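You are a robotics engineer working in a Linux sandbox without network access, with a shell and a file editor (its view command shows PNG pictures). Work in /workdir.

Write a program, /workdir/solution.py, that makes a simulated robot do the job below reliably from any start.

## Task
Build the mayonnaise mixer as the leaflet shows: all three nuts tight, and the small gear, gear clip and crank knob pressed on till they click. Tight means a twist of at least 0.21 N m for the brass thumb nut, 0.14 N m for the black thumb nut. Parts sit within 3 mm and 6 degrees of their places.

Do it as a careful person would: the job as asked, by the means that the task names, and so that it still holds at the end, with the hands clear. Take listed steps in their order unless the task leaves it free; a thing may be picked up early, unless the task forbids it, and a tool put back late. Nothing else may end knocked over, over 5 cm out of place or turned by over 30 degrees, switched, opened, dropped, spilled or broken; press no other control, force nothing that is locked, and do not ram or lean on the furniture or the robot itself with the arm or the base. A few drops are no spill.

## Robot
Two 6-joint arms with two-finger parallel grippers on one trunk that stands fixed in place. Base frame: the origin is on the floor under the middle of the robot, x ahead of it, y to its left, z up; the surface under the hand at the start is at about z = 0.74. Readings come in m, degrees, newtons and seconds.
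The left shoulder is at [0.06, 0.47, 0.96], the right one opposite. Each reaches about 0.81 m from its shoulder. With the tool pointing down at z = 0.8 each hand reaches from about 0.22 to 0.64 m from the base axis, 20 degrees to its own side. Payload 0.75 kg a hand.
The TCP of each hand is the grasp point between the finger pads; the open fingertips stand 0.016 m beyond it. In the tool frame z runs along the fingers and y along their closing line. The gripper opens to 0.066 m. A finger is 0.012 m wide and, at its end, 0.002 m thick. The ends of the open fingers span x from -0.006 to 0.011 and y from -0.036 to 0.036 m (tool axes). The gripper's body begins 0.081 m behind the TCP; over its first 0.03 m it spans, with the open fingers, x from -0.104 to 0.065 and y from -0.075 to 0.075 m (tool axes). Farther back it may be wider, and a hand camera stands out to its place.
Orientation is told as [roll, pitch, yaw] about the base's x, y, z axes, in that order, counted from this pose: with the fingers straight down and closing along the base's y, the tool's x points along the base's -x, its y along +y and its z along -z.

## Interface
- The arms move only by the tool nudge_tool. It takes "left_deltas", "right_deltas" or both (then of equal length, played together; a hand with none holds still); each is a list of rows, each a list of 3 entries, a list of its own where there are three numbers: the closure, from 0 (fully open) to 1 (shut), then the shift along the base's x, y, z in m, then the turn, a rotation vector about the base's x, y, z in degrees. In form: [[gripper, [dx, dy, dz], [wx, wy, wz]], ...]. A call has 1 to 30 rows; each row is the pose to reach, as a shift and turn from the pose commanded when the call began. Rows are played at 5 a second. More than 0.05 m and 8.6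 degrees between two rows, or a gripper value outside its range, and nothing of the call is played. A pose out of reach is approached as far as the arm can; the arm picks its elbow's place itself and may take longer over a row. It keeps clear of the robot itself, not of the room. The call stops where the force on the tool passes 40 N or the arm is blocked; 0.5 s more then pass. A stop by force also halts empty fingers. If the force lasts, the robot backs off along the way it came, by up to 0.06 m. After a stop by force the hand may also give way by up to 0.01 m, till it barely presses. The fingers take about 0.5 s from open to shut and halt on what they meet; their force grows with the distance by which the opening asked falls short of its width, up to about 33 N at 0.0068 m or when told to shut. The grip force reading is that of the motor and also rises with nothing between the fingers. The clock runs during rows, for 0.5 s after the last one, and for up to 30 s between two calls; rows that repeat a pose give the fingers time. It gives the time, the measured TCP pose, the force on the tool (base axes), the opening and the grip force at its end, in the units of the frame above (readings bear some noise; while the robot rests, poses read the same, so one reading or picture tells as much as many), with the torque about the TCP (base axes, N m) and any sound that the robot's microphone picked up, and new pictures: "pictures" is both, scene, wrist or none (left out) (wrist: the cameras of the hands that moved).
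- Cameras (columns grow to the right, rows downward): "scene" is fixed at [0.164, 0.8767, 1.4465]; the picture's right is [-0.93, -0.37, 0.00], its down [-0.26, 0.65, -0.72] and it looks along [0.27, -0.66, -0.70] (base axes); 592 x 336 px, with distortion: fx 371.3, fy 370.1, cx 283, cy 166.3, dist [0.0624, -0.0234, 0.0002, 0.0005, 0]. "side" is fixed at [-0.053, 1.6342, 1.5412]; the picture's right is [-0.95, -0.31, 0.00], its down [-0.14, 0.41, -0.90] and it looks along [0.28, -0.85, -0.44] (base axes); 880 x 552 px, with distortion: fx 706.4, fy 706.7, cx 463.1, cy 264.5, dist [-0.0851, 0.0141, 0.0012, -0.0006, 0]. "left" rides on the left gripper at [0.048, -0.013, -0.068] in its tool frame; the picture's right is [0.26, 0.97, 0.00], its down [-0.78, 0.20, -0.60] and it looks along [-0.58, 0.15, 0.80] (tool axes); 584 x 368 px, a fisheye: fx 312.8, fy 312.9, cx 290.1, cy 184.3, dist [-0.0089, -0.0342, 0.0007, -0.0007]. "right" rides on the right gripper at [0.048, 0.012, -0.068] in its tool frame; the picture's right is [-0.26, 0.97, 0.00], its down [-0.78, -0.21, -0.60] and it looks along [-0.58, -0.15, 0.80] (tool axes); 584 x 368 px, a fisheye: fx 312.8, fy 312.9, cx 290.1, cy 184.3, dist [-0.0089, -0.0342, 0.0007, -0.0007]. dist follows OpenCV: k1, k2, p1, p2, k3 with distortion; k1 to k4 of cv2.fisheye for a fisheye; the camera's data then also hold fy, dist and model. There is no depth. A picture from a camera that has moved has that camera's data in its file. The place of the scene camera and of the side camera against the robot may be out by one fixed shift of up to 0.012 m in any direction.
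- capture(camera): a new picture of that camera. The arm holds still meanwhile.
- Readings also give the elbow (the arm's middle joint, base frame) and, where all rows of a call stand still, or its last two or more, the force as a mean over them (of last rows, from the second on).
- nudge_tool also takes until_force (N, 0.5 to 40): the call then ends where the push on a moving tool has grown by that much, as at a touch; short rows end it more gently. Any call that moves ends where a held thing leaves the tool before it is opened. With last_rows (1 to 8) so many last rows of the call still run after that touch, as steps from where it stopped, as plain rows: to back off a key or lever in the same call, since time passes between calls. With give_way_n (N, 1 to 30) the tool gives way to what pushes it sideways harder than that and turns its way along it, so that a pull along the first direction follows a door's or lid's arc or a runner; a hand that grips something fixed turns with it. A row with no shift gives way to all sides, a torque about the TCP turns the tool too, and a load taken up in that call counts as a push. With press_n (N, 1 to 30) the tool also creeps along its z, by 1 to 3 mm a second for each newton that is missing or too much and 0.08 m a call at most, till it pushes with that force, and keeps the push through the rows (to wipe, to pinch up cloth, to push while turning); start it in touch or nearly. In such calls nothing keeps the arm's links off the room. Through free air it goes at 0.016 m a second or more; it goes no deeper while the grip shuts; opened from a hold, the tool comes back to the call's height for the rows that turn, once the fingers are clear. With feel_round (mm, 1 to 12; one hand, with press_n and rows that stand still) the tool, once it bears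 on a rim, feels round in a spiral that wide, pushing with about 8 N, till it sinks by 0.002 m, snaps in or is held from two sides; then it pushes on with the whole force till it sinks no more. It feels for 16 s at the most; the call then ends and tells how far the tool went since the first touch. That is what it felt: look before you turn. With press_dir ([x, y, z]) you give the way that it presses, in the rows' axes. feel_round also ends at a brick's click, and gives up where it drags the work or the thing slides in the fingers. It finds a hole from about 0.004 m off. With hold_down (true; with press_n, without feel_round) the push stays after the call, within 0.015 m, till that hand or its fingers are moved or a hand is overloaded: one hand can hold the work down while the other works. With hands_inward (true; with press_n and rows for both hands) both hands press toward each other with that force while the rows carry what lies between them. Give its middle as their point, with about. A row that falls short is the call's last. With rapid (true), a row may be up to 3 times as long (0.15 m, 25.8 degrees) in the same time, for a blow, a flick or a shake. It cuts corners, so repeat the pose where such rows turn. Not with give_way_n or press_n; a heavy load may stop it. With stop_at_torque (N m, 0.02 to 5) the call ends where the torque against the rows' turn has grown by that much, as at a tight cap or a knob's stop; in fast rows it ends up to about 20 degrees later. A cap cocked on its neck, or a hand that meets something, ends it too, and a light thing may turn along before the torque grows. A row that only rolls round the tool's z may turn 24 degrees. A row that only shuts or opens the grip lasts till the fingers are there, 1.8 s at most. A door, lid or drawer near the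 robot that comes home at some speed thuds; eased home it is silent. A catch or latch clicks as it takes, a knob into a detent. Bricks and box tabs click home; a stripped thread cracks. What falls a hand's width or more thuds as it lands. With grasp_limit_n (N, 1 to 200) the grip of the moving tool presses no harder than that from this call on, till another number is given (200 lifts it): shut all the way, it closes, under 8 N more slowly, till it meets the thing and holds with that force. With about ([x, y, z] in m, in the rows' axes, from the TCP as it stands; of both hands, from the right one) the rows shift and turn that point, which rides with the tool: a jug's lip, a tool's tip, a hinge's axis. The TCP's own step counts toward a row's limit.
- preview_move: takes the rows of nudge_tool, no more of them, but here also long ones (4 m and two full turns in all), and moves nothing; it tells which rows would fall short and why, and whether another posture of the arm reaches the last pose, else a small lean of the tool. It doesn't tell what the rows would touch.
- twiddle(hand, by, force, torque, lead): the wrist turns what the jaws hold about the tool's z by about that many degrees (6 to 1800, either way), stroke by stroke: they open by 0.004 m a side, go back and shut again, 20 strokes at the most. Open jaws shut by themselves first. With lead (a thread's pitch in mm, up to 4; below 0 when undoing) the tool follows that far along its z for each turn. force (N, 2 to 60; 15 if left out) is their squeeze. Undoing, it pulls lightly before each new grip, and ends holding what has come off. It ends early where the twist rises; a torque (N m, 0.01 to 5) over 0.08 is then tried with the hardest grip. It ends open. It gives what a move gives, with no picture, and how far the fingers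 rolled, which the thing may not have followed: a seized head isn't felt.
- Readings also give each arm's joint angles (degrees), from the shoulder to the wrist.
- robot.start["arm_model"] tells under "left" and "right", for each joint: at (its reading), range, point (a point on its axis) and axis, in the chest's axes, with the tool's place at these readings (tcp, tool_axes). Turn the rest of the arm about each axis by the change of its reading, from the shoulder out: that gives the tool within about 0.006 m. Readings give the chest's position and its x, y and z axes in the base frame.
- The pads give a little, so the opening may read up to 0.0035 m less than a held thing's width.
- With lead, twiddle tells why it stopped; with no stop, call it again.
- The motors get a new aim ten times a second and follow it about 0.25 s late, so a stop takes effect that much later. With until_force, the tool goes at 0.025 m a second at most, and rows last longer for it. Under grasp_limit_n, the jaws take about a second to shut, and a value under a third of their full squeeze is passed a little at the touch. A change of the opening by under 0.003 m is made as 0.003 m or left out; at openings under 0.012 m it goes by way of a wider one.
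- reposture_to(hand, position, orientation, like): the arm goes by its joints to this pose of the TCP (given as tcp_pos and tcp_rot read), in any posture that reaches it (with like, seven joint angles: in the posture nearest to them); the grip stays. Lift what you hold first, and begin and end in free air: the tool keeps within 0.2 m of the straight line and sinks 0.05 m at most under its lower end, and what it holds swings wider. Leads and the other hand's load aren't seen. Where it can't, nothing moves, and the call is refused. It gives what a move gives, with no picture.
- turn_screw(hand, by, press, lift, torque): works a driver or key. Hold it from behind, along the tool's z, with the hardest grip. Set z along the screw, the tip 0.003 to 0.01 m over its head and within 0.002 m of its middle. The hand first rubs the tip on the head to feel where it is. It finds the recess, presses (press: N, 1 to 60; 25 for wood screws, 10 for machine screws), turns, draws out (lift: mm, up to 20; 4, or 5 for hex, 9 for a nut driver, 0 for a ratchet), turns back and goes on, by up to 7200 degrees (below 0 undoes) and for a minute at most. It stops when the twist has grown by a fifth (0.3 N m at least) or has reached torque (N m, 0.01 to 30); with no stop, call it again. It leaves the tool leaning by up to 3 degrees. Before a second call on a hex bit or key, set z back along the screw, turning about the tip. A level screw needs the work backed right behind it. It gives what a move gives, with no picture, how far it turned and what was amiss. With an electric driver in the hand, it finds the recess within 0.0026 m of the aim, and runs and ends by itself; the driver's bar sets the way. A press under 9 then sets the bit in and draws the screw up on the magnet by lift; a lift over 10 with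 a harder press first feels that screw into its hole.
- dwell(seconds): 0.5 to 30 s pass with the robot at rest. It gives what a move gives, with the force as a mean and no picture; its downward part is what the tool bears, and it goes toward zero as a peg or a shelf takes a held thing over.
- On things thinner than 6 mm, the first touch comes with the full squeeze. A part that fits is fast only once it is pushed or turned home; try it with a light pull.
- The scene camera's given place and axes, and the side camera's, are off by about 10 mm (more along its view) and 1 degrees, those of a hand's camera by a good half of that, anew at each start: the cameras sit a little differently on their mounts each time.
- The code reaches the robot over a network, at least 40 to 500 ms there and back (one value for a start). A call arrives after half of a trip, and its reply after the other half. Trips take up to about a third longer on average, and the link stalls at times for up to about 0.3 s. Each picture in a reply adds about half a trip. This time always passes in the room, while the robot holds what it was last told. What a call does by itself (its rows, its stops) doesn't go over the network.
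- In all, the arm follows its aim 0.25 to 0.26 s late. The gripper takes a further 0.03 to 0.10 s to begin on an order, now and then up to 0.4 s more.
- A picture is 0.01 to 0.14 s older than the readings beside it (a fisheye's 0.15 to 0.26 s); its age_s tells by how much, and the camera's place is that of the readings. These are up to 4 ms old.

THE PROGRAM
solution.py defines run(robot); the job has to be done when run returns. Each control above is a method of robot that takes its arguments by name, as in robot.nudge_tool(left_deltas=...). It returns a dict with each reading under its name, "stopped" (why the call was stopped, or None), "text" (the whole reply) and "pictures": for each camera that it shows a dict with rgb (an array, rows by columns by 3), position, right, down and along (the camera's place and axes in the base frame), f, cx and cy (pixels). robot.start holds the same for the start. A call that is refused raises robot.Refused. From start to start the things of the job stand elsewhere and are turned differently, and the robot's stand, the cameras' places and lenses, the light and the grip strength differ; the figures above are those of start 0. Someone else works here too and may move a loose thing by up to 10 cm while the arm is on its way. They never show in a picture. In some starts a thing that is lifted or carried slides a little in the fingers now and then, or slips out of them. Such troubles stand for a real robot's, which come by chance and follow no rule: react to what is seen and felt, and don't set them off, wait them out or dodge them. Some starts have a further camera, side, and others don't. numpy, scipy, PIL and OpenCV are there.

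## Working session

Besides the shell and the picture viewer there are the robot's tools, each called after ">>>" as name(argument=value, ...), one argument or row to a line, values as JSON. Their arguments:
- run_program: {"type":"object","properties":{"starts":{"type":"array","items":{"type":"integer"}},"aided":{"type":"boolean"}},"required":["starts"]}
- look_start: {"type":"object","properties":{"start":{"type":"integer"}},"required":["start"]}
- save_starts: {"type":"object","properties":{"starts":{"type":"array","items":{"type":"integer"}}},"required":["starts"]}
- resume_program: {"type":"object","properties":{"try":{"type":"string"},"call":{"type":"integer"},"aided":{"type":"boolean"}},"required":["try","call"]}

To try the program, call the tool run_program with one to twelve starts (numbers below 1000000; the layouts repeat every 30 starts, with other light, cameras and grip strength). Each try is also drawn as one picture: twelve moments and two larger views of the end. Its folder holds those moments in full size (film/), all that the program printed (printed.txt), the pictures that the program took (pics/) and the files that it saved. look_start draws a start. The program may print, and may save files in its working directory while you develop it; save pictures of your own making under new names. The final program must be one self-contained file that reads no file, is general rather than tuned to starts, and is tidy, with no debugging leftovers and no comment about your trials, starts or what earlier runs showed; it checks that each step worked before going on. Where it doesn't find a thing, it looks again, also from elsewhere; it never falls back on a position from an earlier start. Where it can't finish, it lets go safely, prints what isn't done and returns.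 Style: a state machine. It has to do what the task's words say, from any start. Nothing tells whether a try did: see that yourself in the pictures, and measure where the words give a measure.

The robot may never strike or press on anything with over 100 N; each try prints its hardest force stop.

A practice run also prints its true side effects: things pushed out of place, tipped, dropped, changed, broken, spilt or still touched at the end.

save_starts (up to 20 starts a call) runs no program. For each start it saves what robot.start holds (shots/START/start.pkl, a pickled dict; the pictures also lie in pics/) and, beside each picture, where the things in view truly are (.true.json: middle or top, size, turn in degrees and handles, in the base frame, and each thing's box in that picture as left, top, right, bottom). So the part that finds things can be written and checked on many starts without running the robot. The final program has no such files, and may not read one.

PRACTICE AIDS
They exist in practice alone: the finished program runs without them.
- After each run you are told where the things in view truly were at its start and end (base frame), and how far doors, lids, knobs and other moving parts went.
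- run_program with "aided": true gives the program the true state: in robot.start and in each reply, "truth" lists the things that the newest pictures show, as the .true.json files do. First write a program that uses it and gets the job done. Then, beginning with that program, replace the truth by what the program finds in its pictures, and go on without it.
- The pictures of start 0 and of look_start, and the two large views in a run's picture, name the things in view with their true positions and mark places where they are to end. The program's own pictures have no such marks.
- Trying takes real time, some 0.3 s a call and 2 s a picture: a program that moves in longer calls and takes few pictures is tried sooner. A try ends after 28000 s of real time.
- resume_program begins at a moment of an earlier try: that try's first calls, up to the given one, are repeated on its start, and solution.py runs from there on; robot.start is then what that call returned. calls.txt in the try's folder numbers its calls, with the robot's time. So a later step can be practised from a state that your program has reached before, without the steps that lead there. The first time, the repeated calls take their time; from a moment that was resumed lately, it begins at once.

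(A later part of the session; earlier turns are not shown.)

View /workdir/v/s0_scene.png

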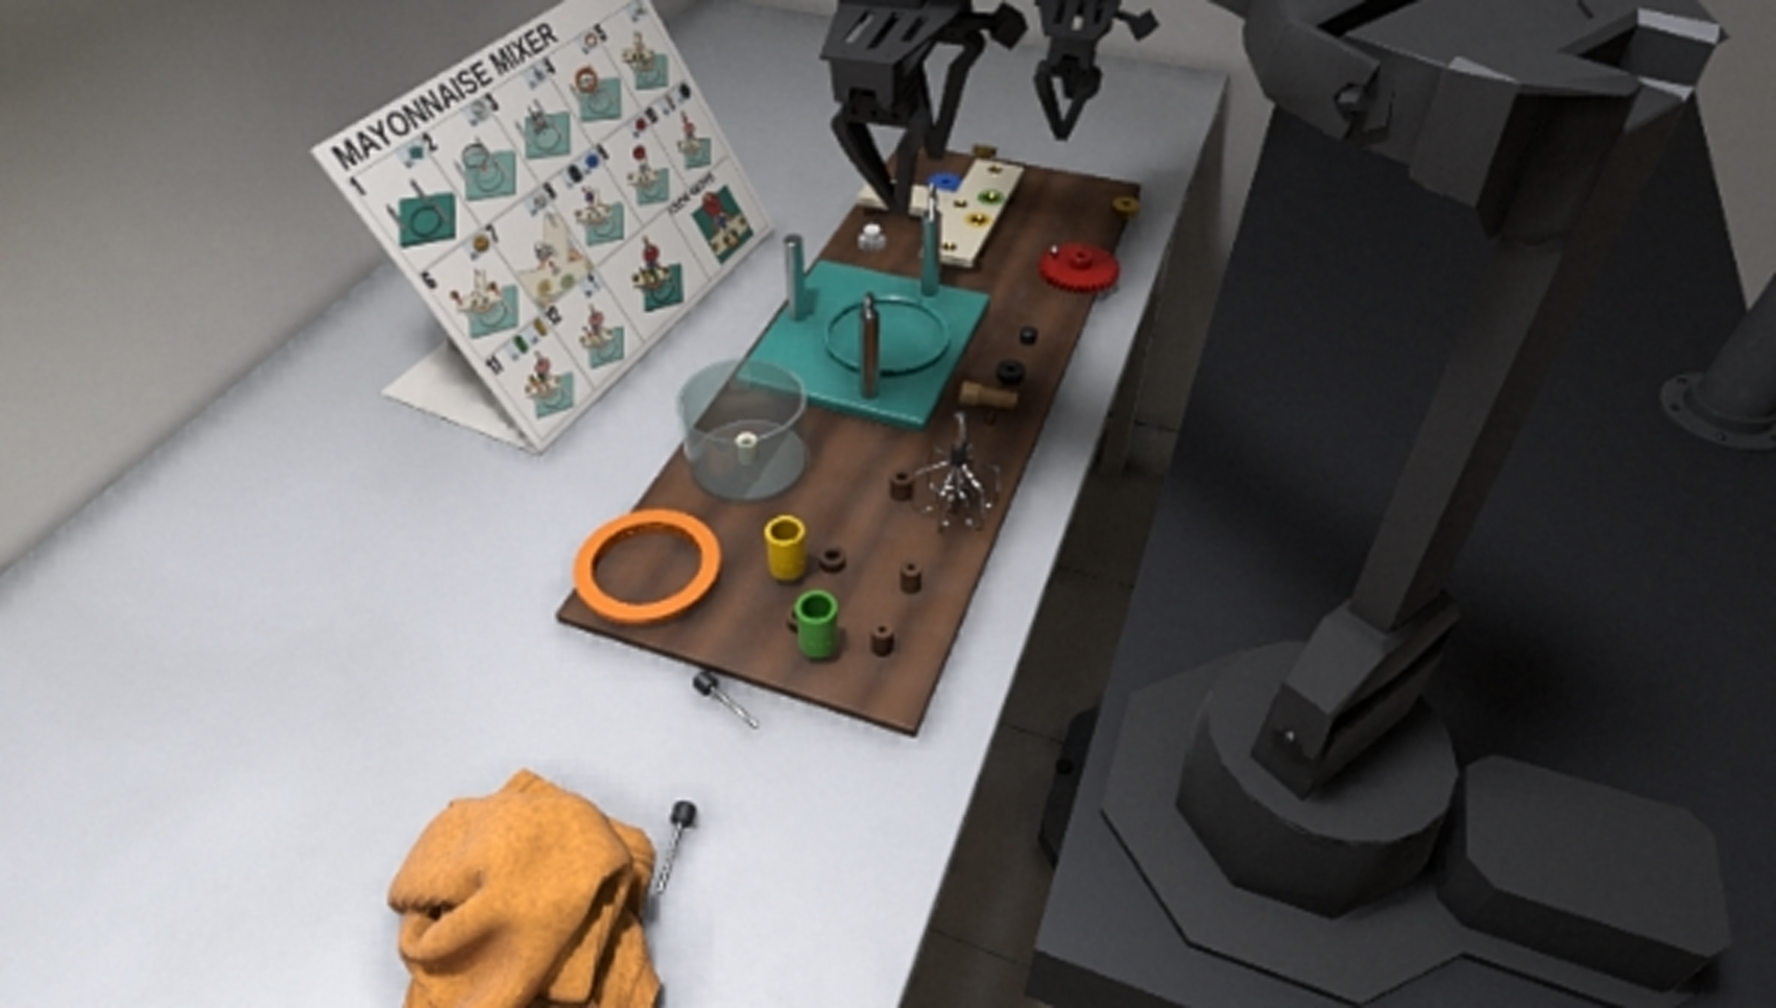

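View /workdir/v/s0_right.png

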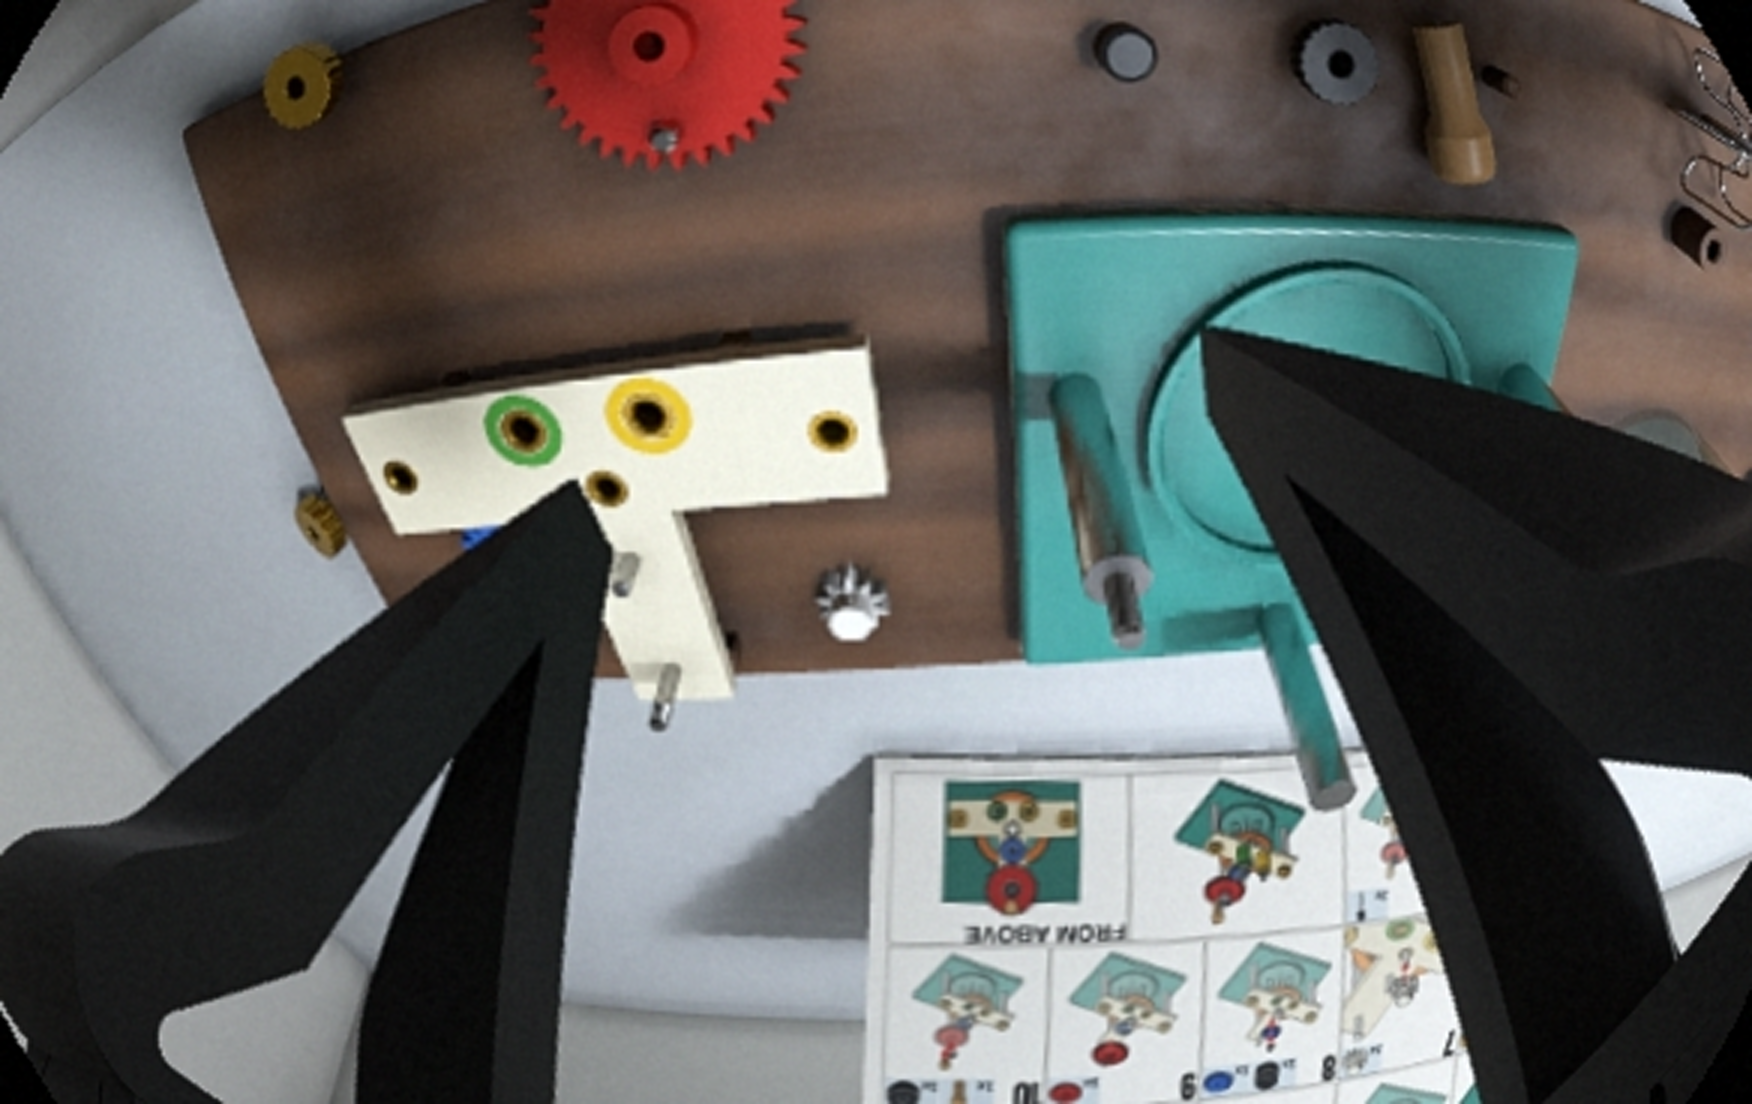

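View /workdir/v/s0_left.png

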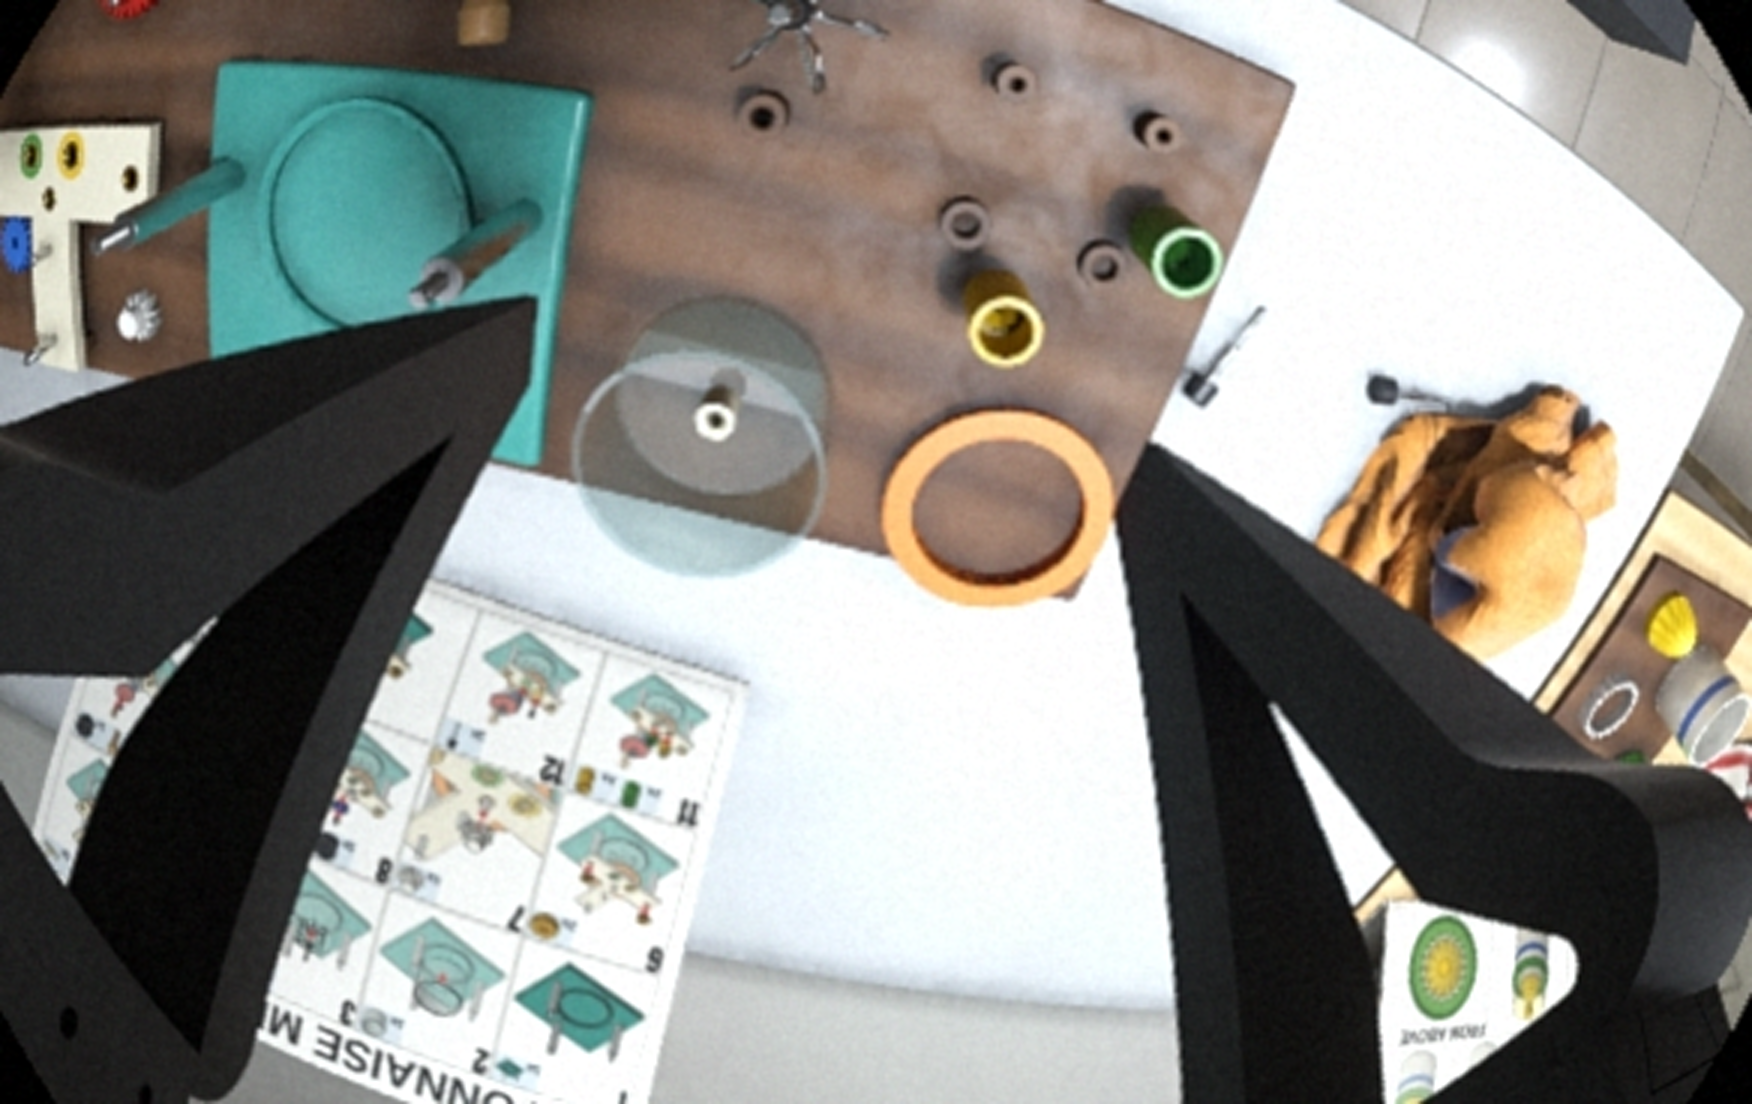

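```bash
cd /workdir; python3 - <<'E'
import json,glob,pickle
import numpy as np
for s in range(30):
    th={}
    S=pickle.load(open(f'shots/{s}/start.pkl','rb'))
    T=json.load(open(f'shots/{s}/pics/000_scene.true.json'))['things']
    print(s,list(S['pictures']),S['left_tcp_pos'],S['right_tcp_pos'],np.round(S['pictures']['scene']['position'],2), len(T))
for s in range(0,6):
    T=json.load(open(f'shots/{s}/pics/000_scene.true.json'))['things']
    print(s)
    for t in T: print('   ',t['name'],t['centre'],t['yaw'],t['tilt'],t['foot_top_z'])
E
python3 - <<'E'
import cv2,numpy as np
for g in range(3):
    ims=[cv2.resize(cv2.imread(f'/workdir/shots/{s}/pics/000_scene.png'),(592,336)) for s in range(g*12,min(30,g*12+12))]
    while len(ims)%3: ims.append(ims[0]*0)
    for i,im in enumerate(ims): cv2.putText(im,str(g*12+i),(5,20),0,0.7,(0,0,255),2)
    cv2.imwrite(f'/workdir/v/ov{g}.png',np.vstack([np.hstack(ims[i:i+3]) for i in range(0,len(ims),3)]))
E
```

```text
0 ['scene', 'right', 'left', 'side'] [0.37, 0.2712, 1.0888] [0.3421, -0.0798, 0.9693] [0.16 0.88 1.45] 16
1 ['scene', 'right', 'left', 'side'] [0.3157, 0.1596, 1.0438] [0.3335, -0.115, 1.0388] [0.77 0.44 1.63] 16
2 ['scene', 'right', 'left', 'side'] [0.259, 0.1302, 1.0932] [0.3343, -0.1118, 1.0068] [0.28 0.63 1.56] 16
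3 ['scene', 'right', 'left', 'side'] [0.3152, 0.1605, 1.0885] [0.346, -0.0628, 1.0174] [0.74 0.6  1.63] 16
4 ['scene', 'right', 'left', 'side'] [0.3233, 0.1436, 1.0013] [0.3255, -0.1374, 1.0365] [0.69 0.51 1.59] 16
5 ['scene', 'right', 'left', 'side'] [0.2668, 0.1138, 1.0644] [0.3348, -0.1087, 1.0302] [-0.29 -0.7   1.78] 16
6 ['scene', 'right', 'left', 'side'] [0.343, 0.0848, 1.0187] [0.3608, -0.2113, 1.0494] [0.65 0.58 1.47] 16
7 ['scene', 'right', 'left', 'side'] [0.3323, 0.2551, 1.0687] [0.3392, -0.0923, 0.9694] [0.67 0.71 1.41] 16
8 ['scene', 'right', 'left', 'side'] [0.3275, 0.2606, 1.0816] [0.3501, -0.0282, 0.994] [0.73 0.88 1.44] 16
9 ['scene', 'right', 'left', 'side'] [0.2761, 0.0869, 1.0532] [0.3238, -0.2648, 1.0543] [0.49 0.56 1.57] 16
10 ['scene', 'right', 'left', 'side'] [0.3419, 0.0916, 1.0297] [0.3655, -0.2008, 1.0441] [0.79 0.36 1.68] 16
11 ['scene', 'right', 'left', 'side'] [0.3683, 0.1971, 1.0163] [0.3425, -0.0831, 1.0385] [-0.06  0.72  1.9 ] 16
12 ['scene', 'right', 'left', 'side'] [0.3009, 0.1866, 1.0883] [0.3255, -0.1366, 1.0521] [0.26 0.77 1.38] 16
13 ['scene', 'right', 'left', 'side'] [0.3786, 0.176, 0.9705] [0.3207, -0.147, 1.0276] [ 0.68 -0.61  1.57] 16
14 ['scene', 'right', 'left', 'side'] [0.3777, 0.1778, 0.9975] [0.3241, -0.1397, 1.0056] [0.68 0.65 1.58] 16
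15 ['scene', 'right', 'left', 'side'] [0.3224, 0.1463, 1.0613] [0.332, -0.1198, 1.0456] [-0.21  0.56  1.38] 16
16 ['scene', 'right', 'left', 'side'] [0.386, 0.1583, 0.9695] [0.3288, -0.1281, 1.0346] [ 0.81 -0.25  1.68] 16
17 ['scene', 'right', 'left', 'side'] [0.3157, 0.1608, 1.0803] [0.3305, -0.1238, 1.0349] [0.23 0.77 1.41] 16
18 ['scene', 'right', 'left', 'side'] [0.2999, 0.1888, 1.0827] [0.3422, -0.0822, 0.9698] [0.15 0.66 1.5 ] 16
19 ['scene', 'right', 'left', 'side'] [0.3218, 0.1479, 1.0503] [0.2647, -0.1157, 1.0674] [0.23 0.82 1.39] 16
20 ['scene', 'right', 'left', 'side'] [0.338, 0.1037, 0.9697] [0.3763, -0.2536, 1.0414] [0.71 0.52 1.47] 16
21 ['scene', 'right', 'left', 'side'] [0.3461, 0.0701, 1.0101] [0.3013, -0.1856, 1.0786] [ 0.53 -0.8   1.61] 16
22 ['scene', 'right', 'left', 'side'] [0.3328, 0.1193, 1.0343] [0.3264, -0.1352, 1.0096] [0.69 0.7  1.4 ] 16
23 ['scene', 'right', 'left', 'side'] [0.273, 0.0989, 1.0777] [0.3117, -0.1664, 1.0723] [0.73 0.63 2.03] 16
24 ['scene', 'right', 'left', 'side'] [0.2984, 0.1916, 1.085] [0.3398, -0.0904, 0.9695] [0.09 1.09 1.59] 16
25 ['scene', 'right', 'left', 'side'] [0.3236, 0.1433, 1.0592] [0.3378, -0.1001, 1.0029] [0.35 0.82 1.37] 16
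26 ['scene', 'right', 'left', 'side'] [0.3325, 0.1192, 1.0176] [0.3739, -0.1853, 0.9953] [0.13 0.68 1.51] 16
27 ['scene', 'right', 'left', 'side'] [0.323, 0.1445, 1.0329] [0.2629, -0.1214, 1.0917] [0.77 0.31 1.67] 16
28 ['scene', 'right', 'left', 'side'] [0.2868, 0.034, 1.0578] [0.3222, -0.2669, 1.0974] [0.42 0.71 1.4 ] 16
29 ['scene', 'right', 'left', 'side'] [0.3702, 0.1941, 0.9967] [0.2682, -0.109, 1.0693] [0.8  0.49 1.61] 16
0
    mixer jar [0.525, 0.238, 0.789] -90.0 0 [0.752, 0.827]
    beater [0.336, 0.233, 0.808] 26.0 0 [0.752, 0.864]
    splash collar [0.545, 0.384, 0.759] -7.0 0 [0.752, 0.766]
    gear deck [0.504, -0.202, 0.785] -90.0 0 [0.764, 0.806]
    middle gear [0.506, -0.262, 0.757] 103.0 0 [0.752, 0.762]
    large gear [0.321, -0.149, 0.763] -94.0 0 [0.752, 0.775]
    oil dripper [0.439, 0.346, 0.778] 125.0 0 [0.752, 0.805]
    drip needle [0.434, 0.469, 0.746] 47.0 83 [0.732, 0.759]
    lemon dripper [0.387, 0.407, 0.778] -72.0 0 [0.752, 0.805]
    drip needle [0.417, 0.585, 0.746] 17.0 83 [0.731, 0.76]
    brass thumb nut [0.3, -0.275, 0.759] -39.0 0 [0.752, 0.767]
    brass thumb nut [0.489, -0.363, 0.75] 66.0 23 [0.735, 0.765]
    small gear [0.545, -0.124, 0.762] -90.0 0 [0.752, 0.773]
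    gear clip [0.34, -0.017, 0.759] -90.0 0 [0.752, 0.766]
    black thumb nut [0.34, 0.048, 0.759] -90.0 0 [0.752, 0.767]
    crank knob [0.349, 0.092, 0.762] 117.0 84 [0.745, 0.78]
1
    mixer jar [0.575, 0.138, 0.789] -90.0 0 [0.752, 0.827]
    beater [0.374, 0.113, 0.808] 111.0 0 [0.752, 0.864]
    splash collar [0.612, 0.306, 0.759] -25.0 0 [0.752, 0.766]
    gear deck [0.555, -0.302, 0.785] -90.0 0 [0.764, 0.806]
    middle gear [0.564, -0.35, 0.757] 147.0 0 [0.752, 0.762]
    large gear [0.399, -0.242, 0.763] -90.0 0 [0.752, 0.775]
    oil dripper [0.441, 0.34, 0.778] 109.0 0 [0.752, 0.805]
    drip needle [0.512, 0.317, 0.758] -53.0 83 [0.746, 0.769]
    lemon dripper [0.388, 0.252, 0.778] -123.0 0 [0.752, 0.805]
    drip needle [0.483, 0.201, 0.758] 136.0 83 [0.746, 0.769]
    brass thumb nut [0.354, -0.158, 0.759] 64.0 0 [0.752, 0.767]
    brass thumb nut [0.412, -0.443, 0.759] -180.0 0 [0.752, 0.767]
    small gear [0.595, -0.224, 0.762] -90.0 0 [0.752, 0.773]
    gear clip [0.39, -0.117, 0.759] -90.0 0 [0.752, 0.766]
    black thumb nut [0.39, -0.052, 0.759] -90.0 0 [0.752, 0.767]
    crank knob [0.39, 0.013, 0.781] -90.0 0 [0.755, 0.807]
2
    mixer jar [0.532, 0.145, 0.789] 171.0 0 [0.752, 0.827]
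    beater [0.38, 0.154, 0.808] -86.0 0 [0.752, 0.864]
    splash collar [0.626, 0.317, 0.757] 57.0 13 [0.734, 0.781]
    gear deck [0.555, -0.302, 0.785] -90.0 0 [0.764, 0.806]
    middle gear [0.584, -0.423, 0.757] 96.0 0 [0.752, 0.762]
    large gear [0.392, -0.343, 0.763] 83.0 0 [0.752, 0.775]
    oil dripper [0.482, 0.386, 0.766] -13.0 0 [0.74, 0.793]
    drip needle [0.482, 0.342, 0.757] 60.0 80 [0.742, 0.771]
    lemon dripper [0.416, 0.221, 0.778] 180.0 0 [0.752, 0.805]
    drip needle [0.381, 0.327, 0.758] 38.0 83 [0.744, 0.771]
    brass thumb nut [0.346, -0.146, 0.759] 95.0 0 [0.752, 0.767]
    brass thumb nut [0.349, -0.436, 0.759] 129.0 0 [0.752, 0.767]
    small gear [0.595, -0.224, 0.762] -90.0 0 [0.752, 0.773]
    gear clip [0.39, -0.117, 0.759] -90.0 0 [0.752, 0.766]
    black thumb nut [0.39, -0.052, 0.759] -90.0 0 [0.752, 0.767]
    crank knob [0.396, 0.076, 0.762] -6.0 84 [0.745, 0.78]
3
    mixer jar [0.495, 0.182, 0.789] -6.0 0 [0.752, 0.827]
    beater [0.343, 0.159, 0.808] 159.0 0 [0.752, 0.864]
    splash collar [0.587, 0.34, 0.755] -80.0 10 [0.734, 0.775]
    gear deck [0.505, -0.302, 0.785] -90.0 0 [0.764, 0.806]
    middle gear [0.668, -0.434, 0.745] 31.0 0 [0.74, 0.75]
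    large gear [0.349, -0.242, 0.763] -90.0 0 [0.752, 0.775]
    oil dripper [0.413, 0.408, 0.754] 10.0 90 [0.734, 0.775]
    drip needle [0.297, 0.279, 0.755] -116.0 106 [0.736, 0.774]
    lemon dripper [0.343, 0.365, 0.766] 131.0 0 [0.74, 0.793]
    drip needle [0.501, 0.392, 0.746] 41.0 83 [0.731, 0.76]
    brass thumb nut [0.299, -0.38, 0.759] -149.0 0 [0.752, 0.767]
    brass thumb nut [0.313, -0.163, 0.759] 83.0 0 [0.752, 0.767]
    small gear [0.545, -0.224, 0.762] -90.0 0 [0.752, 0.773]
    gear clip [0.356, -0.139, 0.759] 43.0 0 [0.752, 0.766]
    black thumb nut [0.34, -0.052, 0.759] -90.0 0 [0.752, 0.767]
    crank knob [0.376, 0.081, 0.762] -178.0 84 [0.745, 0.78]
4
    mixer jar [0.575, 0.138, 0.789] -90.0 0 [0.752, 0.827]
    beater [0.436, 0.147, 0.808] -76.0 0 [0.752, 0.864]
    splash collar [0.619, 0.291, 0.759] 38.0 0 [0.752, 0.766]
    gear deck [0.554, -0.302, 0.785] -90.0 0 [0.764, 0.806]
    middle gear [0.648, -0.304, 0.757] 45.0 7 [0.748, 0.765]
    large gear [0.399, -0.242, 0.763] -90.0 0 [0.752, 0.775]
    oil dripper [0.481, 0.339, 0.778] -15.0 0 [0.752, 0.805]
    drip needle [0.358, 0.209, 0.758] -25.0 83 [0.744, 0.771]
    lemon dripper [0.388, 0.369, 0.766] 117.0 0 [0.74, 0.793]
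    drip needle [0.365, 0.324, 0.758] -17.0 83 [0.744, 0.771]
    brass thumb nut [0.369, -0.318, 0.759] 17.0 0 [0.752, 0.767]
    brass thumb nut [0.518, -0.439, 0.759] 115.0 0 [0.752, 0.767]
    small gear [0.667, -0.155, 0.75] 16.0 0 [0.74, 0.761]
    gear clip [0.41, -0.093, 0.759] 75.0 0 [0.752, 0.766]
    black thumb nut [0.39, -0.052, 0.759] -90.0 0 [0.752, 0.767]
    crank knob [0.418, 0.023, 0.763] 16.0 85 [0.748, 0.777]
5
    mixer jar [0.525, 0.088, 0.789] -90.0 0 [0.752, 0.827]
    beater [0.385, 0.078, 0.808] -90.0 0 [0.752, 0.864]
    splash collar [0.56, 0.225, 0.759] -89.0 0 [0.752, 0.766]
    gear deck [0.505, -0.352, 0.785] -90.0 0 [0.764, 0.806]
    middle gear [0.561, -0.513, 0.753] -67.0 23 [0.737, 0.768]
    large gear [0.349, -0.292, 0.763] -90.0 0 [0.752, 0.775]
    oil dripper [0.41, 0.173, 0.779] -90.0 0 [0.753, 0.806]
    drip needle [0.31, 0.155, 0.758] -145.0 83 [0.746, 0.769]
    lemon dripper [0.417, 0.32, 0.766] -17.0 0 [0.74, 0.793]
    drip needle [0.606, 0.4, 0.746] 98.0 83 [0.732, 0.759]
    brass thumb nut [0.47, -0.485, 0.759] -143.0 0 [0.752, 0.767]
    brass thumb nut [0.415, -0.51, 0.753] -7.0 57 [0.734, 0.773]
    small gear [0.613, -0.145, 0.75] 156.0 0 [0.74, 0.761]
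    gear clip [0.34, -0.167, 0.759] -90.0 0 [0.752, 0.766]
    black thumb nut [0.339, -0.069, 0.759] 109.0 0 [0.752, 0.767]
    crank knob [0.351, 0.012, 0.763] 70.0 85 [0.749, 0.776]
```

View /workdir/v/ov0.png

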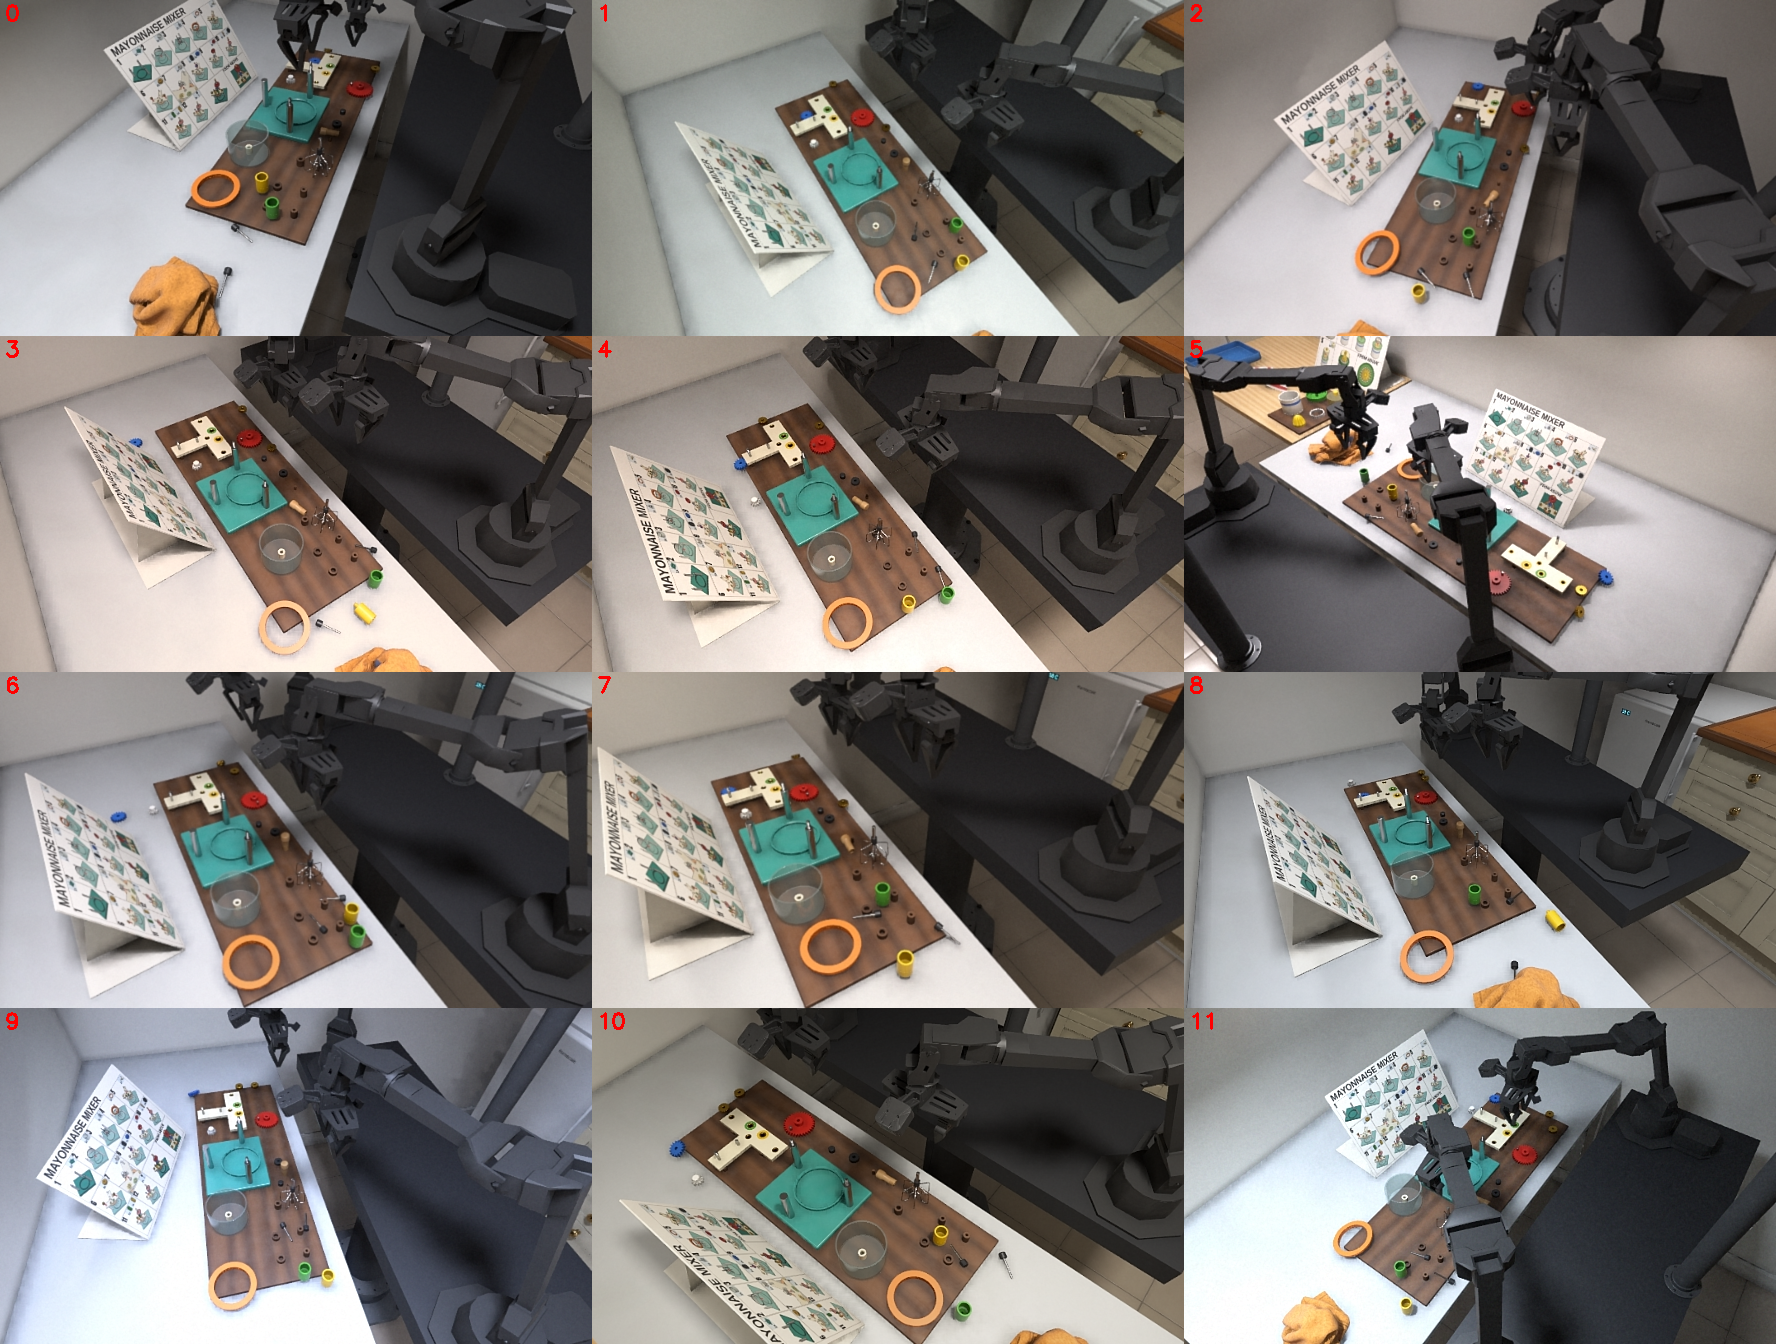

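```bash
cd /workdir; python3 - <<'E'
import json,glob,pickle
import numpy as np
from collections import defaultdict
D=defaultdict(list)
for s in range(30):
    T=json.load(open(f'shots/{s}/pics/000_scene.true.json'))['things']
    for t in T: D[t['name']].append((s,t))
for n,L in D.items():
    print(n)
    print('  '+' | '.join(f"{s}:{t['centre'][0]*1000:.0f},{t['centre'][1]*1000:.0f},{t['centre'][2]*1000:.0f}"+(f" y{t['yaw']:.0f}" if n in('gear deck','drip needle','crank knob') else '')+(f" T{t['tilt']}" if t['tilt'] else '') for s,t in L))
E
```

```text
mixer jar
  0:525,238,789 | 1:575,138,789 | 2:532,145,789 | 3:495,182,789 | 4:575,138,789 | 5:525,88,789 | 6:525,88,789 | 7:575,188,789 | 8:540,239,789 | 9:525,38,789 | 10:525,88,789 | 11:550,179,789 | 12:559,190,789 | 13:575,138,789 | 14:525,188,789 | 15:536,142,789 | 16:475,188,789 | 17:525,188,789 | 18:575,188,789 | 19:525,138,789 | 20:475,38,789 | 21:525,-12,789 | 22:558,109,789 | 23:555,83,789 | 24:650,232,789 | 25:561,187,789 | 26:525,138,789 | 27:509,154,789 | 28:475,38,789 | 29:525,88,789
beater
  0:336,233,808 | 1:374,113,808 | 2:380,154,808 | 3:343,159,808 | 4:436,147,808 | 5:385,78,808 | 6:337,89,808 | 7:375,151,808 | 8:351,238,810 T1 | 9:341,22,808 | 10:329,85,808 | 11:385,178,808 | 12:387,160,808 | 13:429,105,808 | 14:361,176,808 | 15:375,109,808 | 16:335,178,808 | 17:371,182,808 | 18:375,135,808 | 19:324,109,808 | 20:310,22,808 | 21:328,-16,808 | 22:385,78,808 | 23:385,78,808 | 24:512,195,808 | 25:322,163,808 | 26:314,148,808 | 27:335,128,808 | 28:299,18,808 | 29:335,84,808
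splash collar
  0:545,384,759 | 1:612,306,759 | 2:626,317,757 T13 | 3:587,340,755 T10 | 4:619,291,759 | 5:560,225,759 | 6:549,226,759 | 7:560,316,759 | 8:594,454,754 T9 | 9:538,230,759 | 10:525,233,759 | 11:586,365,757 T12 | 12:626,357,755 T9 | 13:620,283,759 | 14:542,402,758 T14 | 15:536,330,759 | 16:512,333,759 | 17:557,372,759 | 18:549,336,759 | 19:531,365,756 T11 | 20:475,183,759 | 21:549,173,759 | 22:524,328,754 T9 | 23:521,317,756 T11 | 24:666,421,754 T9 | 25:562,335,759 | 26:548,371,755 T10 | 27:475,356,757 T13 | 28:499,188,759 | 29:420,338,753 T8
gear deck
  0:504,-202,785 y-90 | 1:555,-302,785 y-90 | 2:555,-302,785 y-90 | 3:505,-302,785 y-90 | 4:554,-302,785 y-90 | 5:505,-352,785 y-90 | 6:505,-352,785 y-90 | 7:555,-252,785 y-90 | 8:505,-202,785 y-90 | 9:505,-402,785 y-90 | 10:505,-352,785 y-90 | 11:505,-252,785 y-90 | 12:555,-302,785 y-90 | 13:555,-302,785 y-90 | 14:505,-252,785 y-90 | 15:505,-302,785 y-90 | 16:455,-252,785 y-90 | 17:505,-252,785 y-90 | 18:555,-252,785 y-90 | 19:505,-302,785 y-90 | 20:455,-402,785 y-90 | 21:505,-452,785 y-90 | 22:505,-352,785 y-90 | 23:505,-352,785 y-90 | 24:605,-252,785 y-90 | 25:505,-252,785 y-90 | 26:505,-302,785 y-90 | 27:455,-302,785 y-90 | 28:455,-402,785 y-90 | 29:505,-352,785 y-90
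middle gear
  0:506,-262,757 | 1:564,-350,757 | 2:584,-423,757 | 3:668,-434,745 | 4:648,-304,757 T7 | 5:561,-513,753 T23 | 6:721,-383,745 | 7:611,-304,757 | 8:544,-250,757 | 9:594,-556,754 T29 | 10:606,-479,753 T23 | 11:575,-361,757 | 12:708,-278,745 | 13:663,-362,751 T19 | 14:599,-378,755 T33 | 15:598,-403,756 T37 | 16:537,-353,757 | 17:559,-307,757 | 18:603,-381,757 | 19:575,-493,745 | 20:672,-423,745 | 21:666,-519,745 | 22:550,-475,757 | 23:621,-517,745 | 24:758,-356,745 | 25:520,-188,757 | 26:613,-359,751 T18 | 27:496,-254,757 | 28:461,-594,745 | 29:515,-422,757
large gear
  0:321,-149,763 | 1:399,-242,763 | 2:392,-343,763 | 3:349,-242,763 | 4:399,-242,763 | 5:349,-292,763 | 6:334,-264,763 | 7:420,-194,763 | 8:349,-142,763 | 9:349,-342,763 | 10:349,-292,763 | 11:349,-192,763 | 12:415,-258,763 | 13:399,-242,763 | 14:352,-173,763 | 15:349,-242,763 | 16:313,-172,763 | 17:343,-256,763 | 18:399,-192,763 | 19:366,-248,763 | 20:299,-342,763 | 21:349,-392,763 | 22:349,-292,763 | 23:349,-292,763 | 24:449,-192,763 | 25:349,-192,763 | 26:319,-251,763 | 27:271,-319,763 | 28:299,-342,763 | 29:459,-517,760 T13
oil dripper
  0:439,346,778 | 1:441,340,778 | 2:482,386,766 | 3:413,408,754 T90 | 4:481,339,778 | 5:410,173,779 | 6:312,232,778 | 7:460,422,766 | 8:286,503,755 T90 | 9:312,267,766 | 10:386,196,778 | 11:329,433,766 | 12:485,320,778 | 13:415,387,766 | 14:519,286,778 | 15:306,315,778 | 16:404,355,778 | 17:410,273,779 | 18:355,249,778 | 19:587,227,778 | 20:455,280,766 | 21:381,229,766 | 22:409,327,766 | 23:323,335,766 | 24:497,467,754 T90 | 25:396,243,778 | 26:530,242,778 | 27:298,325,778 | 28:313,331,754 T90 | 29:525,194,778
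drip needle
  0:434,469,746 y47 T83 | 0:417,585,746 y17 T83 | 1:512,317,758 y-53 T83 | 1:483,201,758 y136 T83 | 2:482,342,757 y60 T80 | 2:381,327,758 y38 T83 | 3:297,279,755 y-116 T106 | 3:501,392,746 y41 T83 | 4:358,209,758 y-25 T83 | 4:365,324,758 y-17 T83 | 5:310,155,758 y-145 T83 | 5:606,400,746 y98 T83 | 6:380,206,758 y162 T83 | 6:314,165,758 y-118 T83 | 7:466,285,758 y-113 T83 | 7:347,400,754 y20 T70 | 8:331,404,758 y109 T83 | 8:447,576,752 y-36 T99 | 9:378,116,758 y18 T83 | 9:320,95,758 y166 T83 | 10:387,248,758 y157 T83 | 10:334,341,746 y-11 T83 | 11:397,296,758 y-76 T83 | 11:302,310,757 y-70 T111 | 12:370,246,758 y-8 T83 | 12:349,295,757 y164 T82 | 13:504,292,758 y-116 T83 | 13:439,297,758 y152 T83 | 14:316,308,758 y20 T83 | 14:351,253,758 y140 T83 | 15:448,216,758 y94 T83 | 15:306,237,758 y11 T83 | 16:382,402,770 y100 | 16:283,250,758 y-142 T83 | 17:432,375,758 y41 T83 | 17:329,295,758 y105 T83 | 18:376,406,753 y113 T68 | 18:410,335,758 y25 T83 | 19:324,349,754 y-32 T72 | 19:310,226,758 y168 T83 | 20:335,116,758 y-1 T83 | 20:392,146,758 y170 T83 | 21:367,93,758 y178 T83 | 21:336,89,758 y138 T83 | 22:356,232,758 y122 T83 | 22:304,147,757 y144 T81 | 23:369,243,758 y59 T83 | 23:339,271,758 y-79 T83 | 24:414,388,756 y-16 T79 | 24:539,395,758 y-93 T83 | 25:325,401,753 y-59 T68 | 25:385,415,746 y99 T83 | 26:293,328,754 y-48 T102 | 26:384,365,746 y-68 T83 | 27:444,250,758 y176 T83 | 27:231,372,770 y31 T180 | 28:413,264,753 y170 T68 | 28:262,110,758 y169 T83 | 29:375,221,758 y-154 T83 | 29:561,285,758 y101 T83
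lemon dripper
  0:387,407,778 | 1:388,252,778 | 2:416,221,778 | 3:343,365,766 | 4:388,369,766 | 5:417,320,766 | 6:333,284,778 | 7:421,271,778 | 8:430,369,778 | 9:364,244,778 | 10:488,325,766 | 11:403,368,778 | 12:385,396,755 T90 | 13:492,385,766 | 14:315,352,778 | 15:393,259,778 | 16:326,451,754 T90 | 17:315,385,778 | 18:434,388,778 | 19:370,273,767 T90 | 20:345,236,778 | 21:433,238,766 | 22:420,148,778 | 23:381,152,778 | 24:421,298,778 | 25:406,385,778 | 26:466,241,778 | 27:386,277,766 T90 | 28:472,283,766 | 29:321,319,766
brass thumb nut
  0:300,-275,759 | 0:489,-363,750 T23 | 1:354,-158,759 | 1:412,-443,759 | 2:346,-146,759 | 2:349,-436,759 | 3:299,-380,759 | 3:313,-163,759 | 4:369,-318,759 | 4:518,-439,759 | 5:470,-485,759 | 5:415,-510,753 T57 | 6:334,-432,759 | 6:356,-511,753 T54 | 7:346,-84,759 | 7:367,-412,750 T24 | 8:300,-266,759 | 8:296,-317,759 | 9:419,-549,759 | 9:359,-543,759 | 10:379,-498,759 | 10:443,-488,759 | 11:373,-401,759 | 11:328,-342,759 | 12:382,-382,759 | 12:489,-446,759 | 13:357,-140,759 | 13:438,-353,759 | 14:319,-355,759 | 14:427,-410,754 T67 | 15:464,-438,759 | 15:373,-460,753 T59 | 16:339,-366,759 | 16:395,-396,759 | 17:371,-351,759 | 17:312,-399,759 | 18:410,-280,759 | 18:354,-297,759 | 19:353,-327,759 | 19:317,-450,759 | 20:274,-459,759 | 20:281,-539,759 | 21:316,-494,759 | 21:322,-309,759 | 22:281,-398,754 T90 | 22:356,-510,753 T58 | 23:366,-511,753 T52 | 23:305,-432,759 | 24:511,-390,759 | 24:406,-283,759 | 25:296,-294,759 | 25:440,-388,759 | 26:322,-390,759 | 26:393,-285,759 | 27:336,-447,759 | 27:407,-460,754 T59 | 28:297,-563,750 T22 | 28:297,-418,759 | 29:297,-411,759 | 29:318,-498,759
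small gear
  0:545,-124,762 | 1:595,-224,762 | 2:595,-224,762 | 3:545,-224,762 | 4:667,-155,750 | 5:613,-145,750 | 6:624,-365,750 | 7:595,-174,762 | 8:559,-382,750 | 9:545,-324,762 | 10:633,-365,750 | 11:617,-271,750 | 12:595,-224,762 | 13:595,-224,762 | 14:636,-273,750 | 15:545,-224,762 | 16:453,-415,756 T35 | 17:530,-400,762 | 18:595,-174,762 | 19:620,-245,750 | 20:495,-324,762 | 21:614,-160,750 | 22:545,-274,762 | 23:616,-162,750 | 24:621,-386,762 | 25:606,-384,756 T43 | 26:624,-299,750 | 27:576,-315,750 | 28:555,-564,750 | 29:615,-145,750
gear clip
  0:340,-17,759 | 1:390,-117,759 | 2:390,-117,759 | 3:356,-139,759 | 4:410,-93,759 | 5:340,-167,759 | 6:367,-155,759 | 7:413,-89,759 | 8:340,-17,759 | 9:360,-51,759 | 10:355,-166,759 | 11:359,-46,759 | 12:413,-118,759 | 13:393,-94,759 | 14:340,-67,759 | 15:340,-117,759 | 16:290,-67,759 | 17:344,-90,759 | 18:390,-67,759 | 19:367,-127,759 | 20:311,-198,759 | 21:350,-240,759 | 22:340,-167,759 | 23:340,-167,759 | 24:440,-67,759 | 25:340,-67,759 | 26:365,-127,759 | 27:306,-137,759 | 28:290,-217,759 | 29:335,-51,759
black thumb nut
  0:340,48,759 | 1:390,-52,759 | 2:390,-52,759 | 3:340,-52,759 | 4:390,-52,759 | 5:339,-69,759 | 6:340,-102,759 | 7:407,-41,759 | 8:358,27,759 | 9:350,-134,759 | 10:340,-102,759 | 11:340,-2,759 | 12:390,-52,759 | 13:390,-52,759 | 14:357,-23,759 | 15:340,-52,759 | 16:290,-2,759 | 17:340,-2,759 | 18:390,-2,759 | 19:340,-52,759 | 20:294,-134,759 | 21:348,-188,759 | 22:337,-87,759 | 23:340,-102,759 | 24:440,-2,759 | 25:340,-2,759 | 26:344,-75,759 | 27:290,-52,759 | 28:290,-152,759 | 29:357,-106,759
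crank knob
  0:349,92,762 y117 T84 | 1:390,13,781 y-90 | 2:396,76,762 y-6 T84 | 3:376,81,762 y-178 T84 | 4:418,23,763 y16 T85 | 5:351,12,763 y70 T85 | 6:340,-37,781 y-90 | 7:407,75,762 y148 T85 | 8:340,113,781 y-90 | 9:340,-87,781 y-90 | 10:335,-1,762 y173 T84 | 11:358,47,762 y79 T85 | 12:498,87,763 y94 T85 | 13:392,1,762 y91 T85 | 14:358,86,763 y-83 T87 | 15:340,13,781 y-90 | 16:290,63,781 y-90 | 17:340,63,781 y-90 | 18:390,63,781 y-90 | 19:341,44,762 y70 T84 | 20:290,-87,781 y-90 | 21:340,-137,781 y-90 | 22:334,-15,763 y124 T85 | 23:340,-37,781 y-90 | 24:440,63,781 y-90 | 25:340,63,781 y-90 | 26:340,13,781 y-90 | 27:290,13,781 y-90 | 28:290,-87,781 y-90 | 29:356,9,763 y54 T85
```

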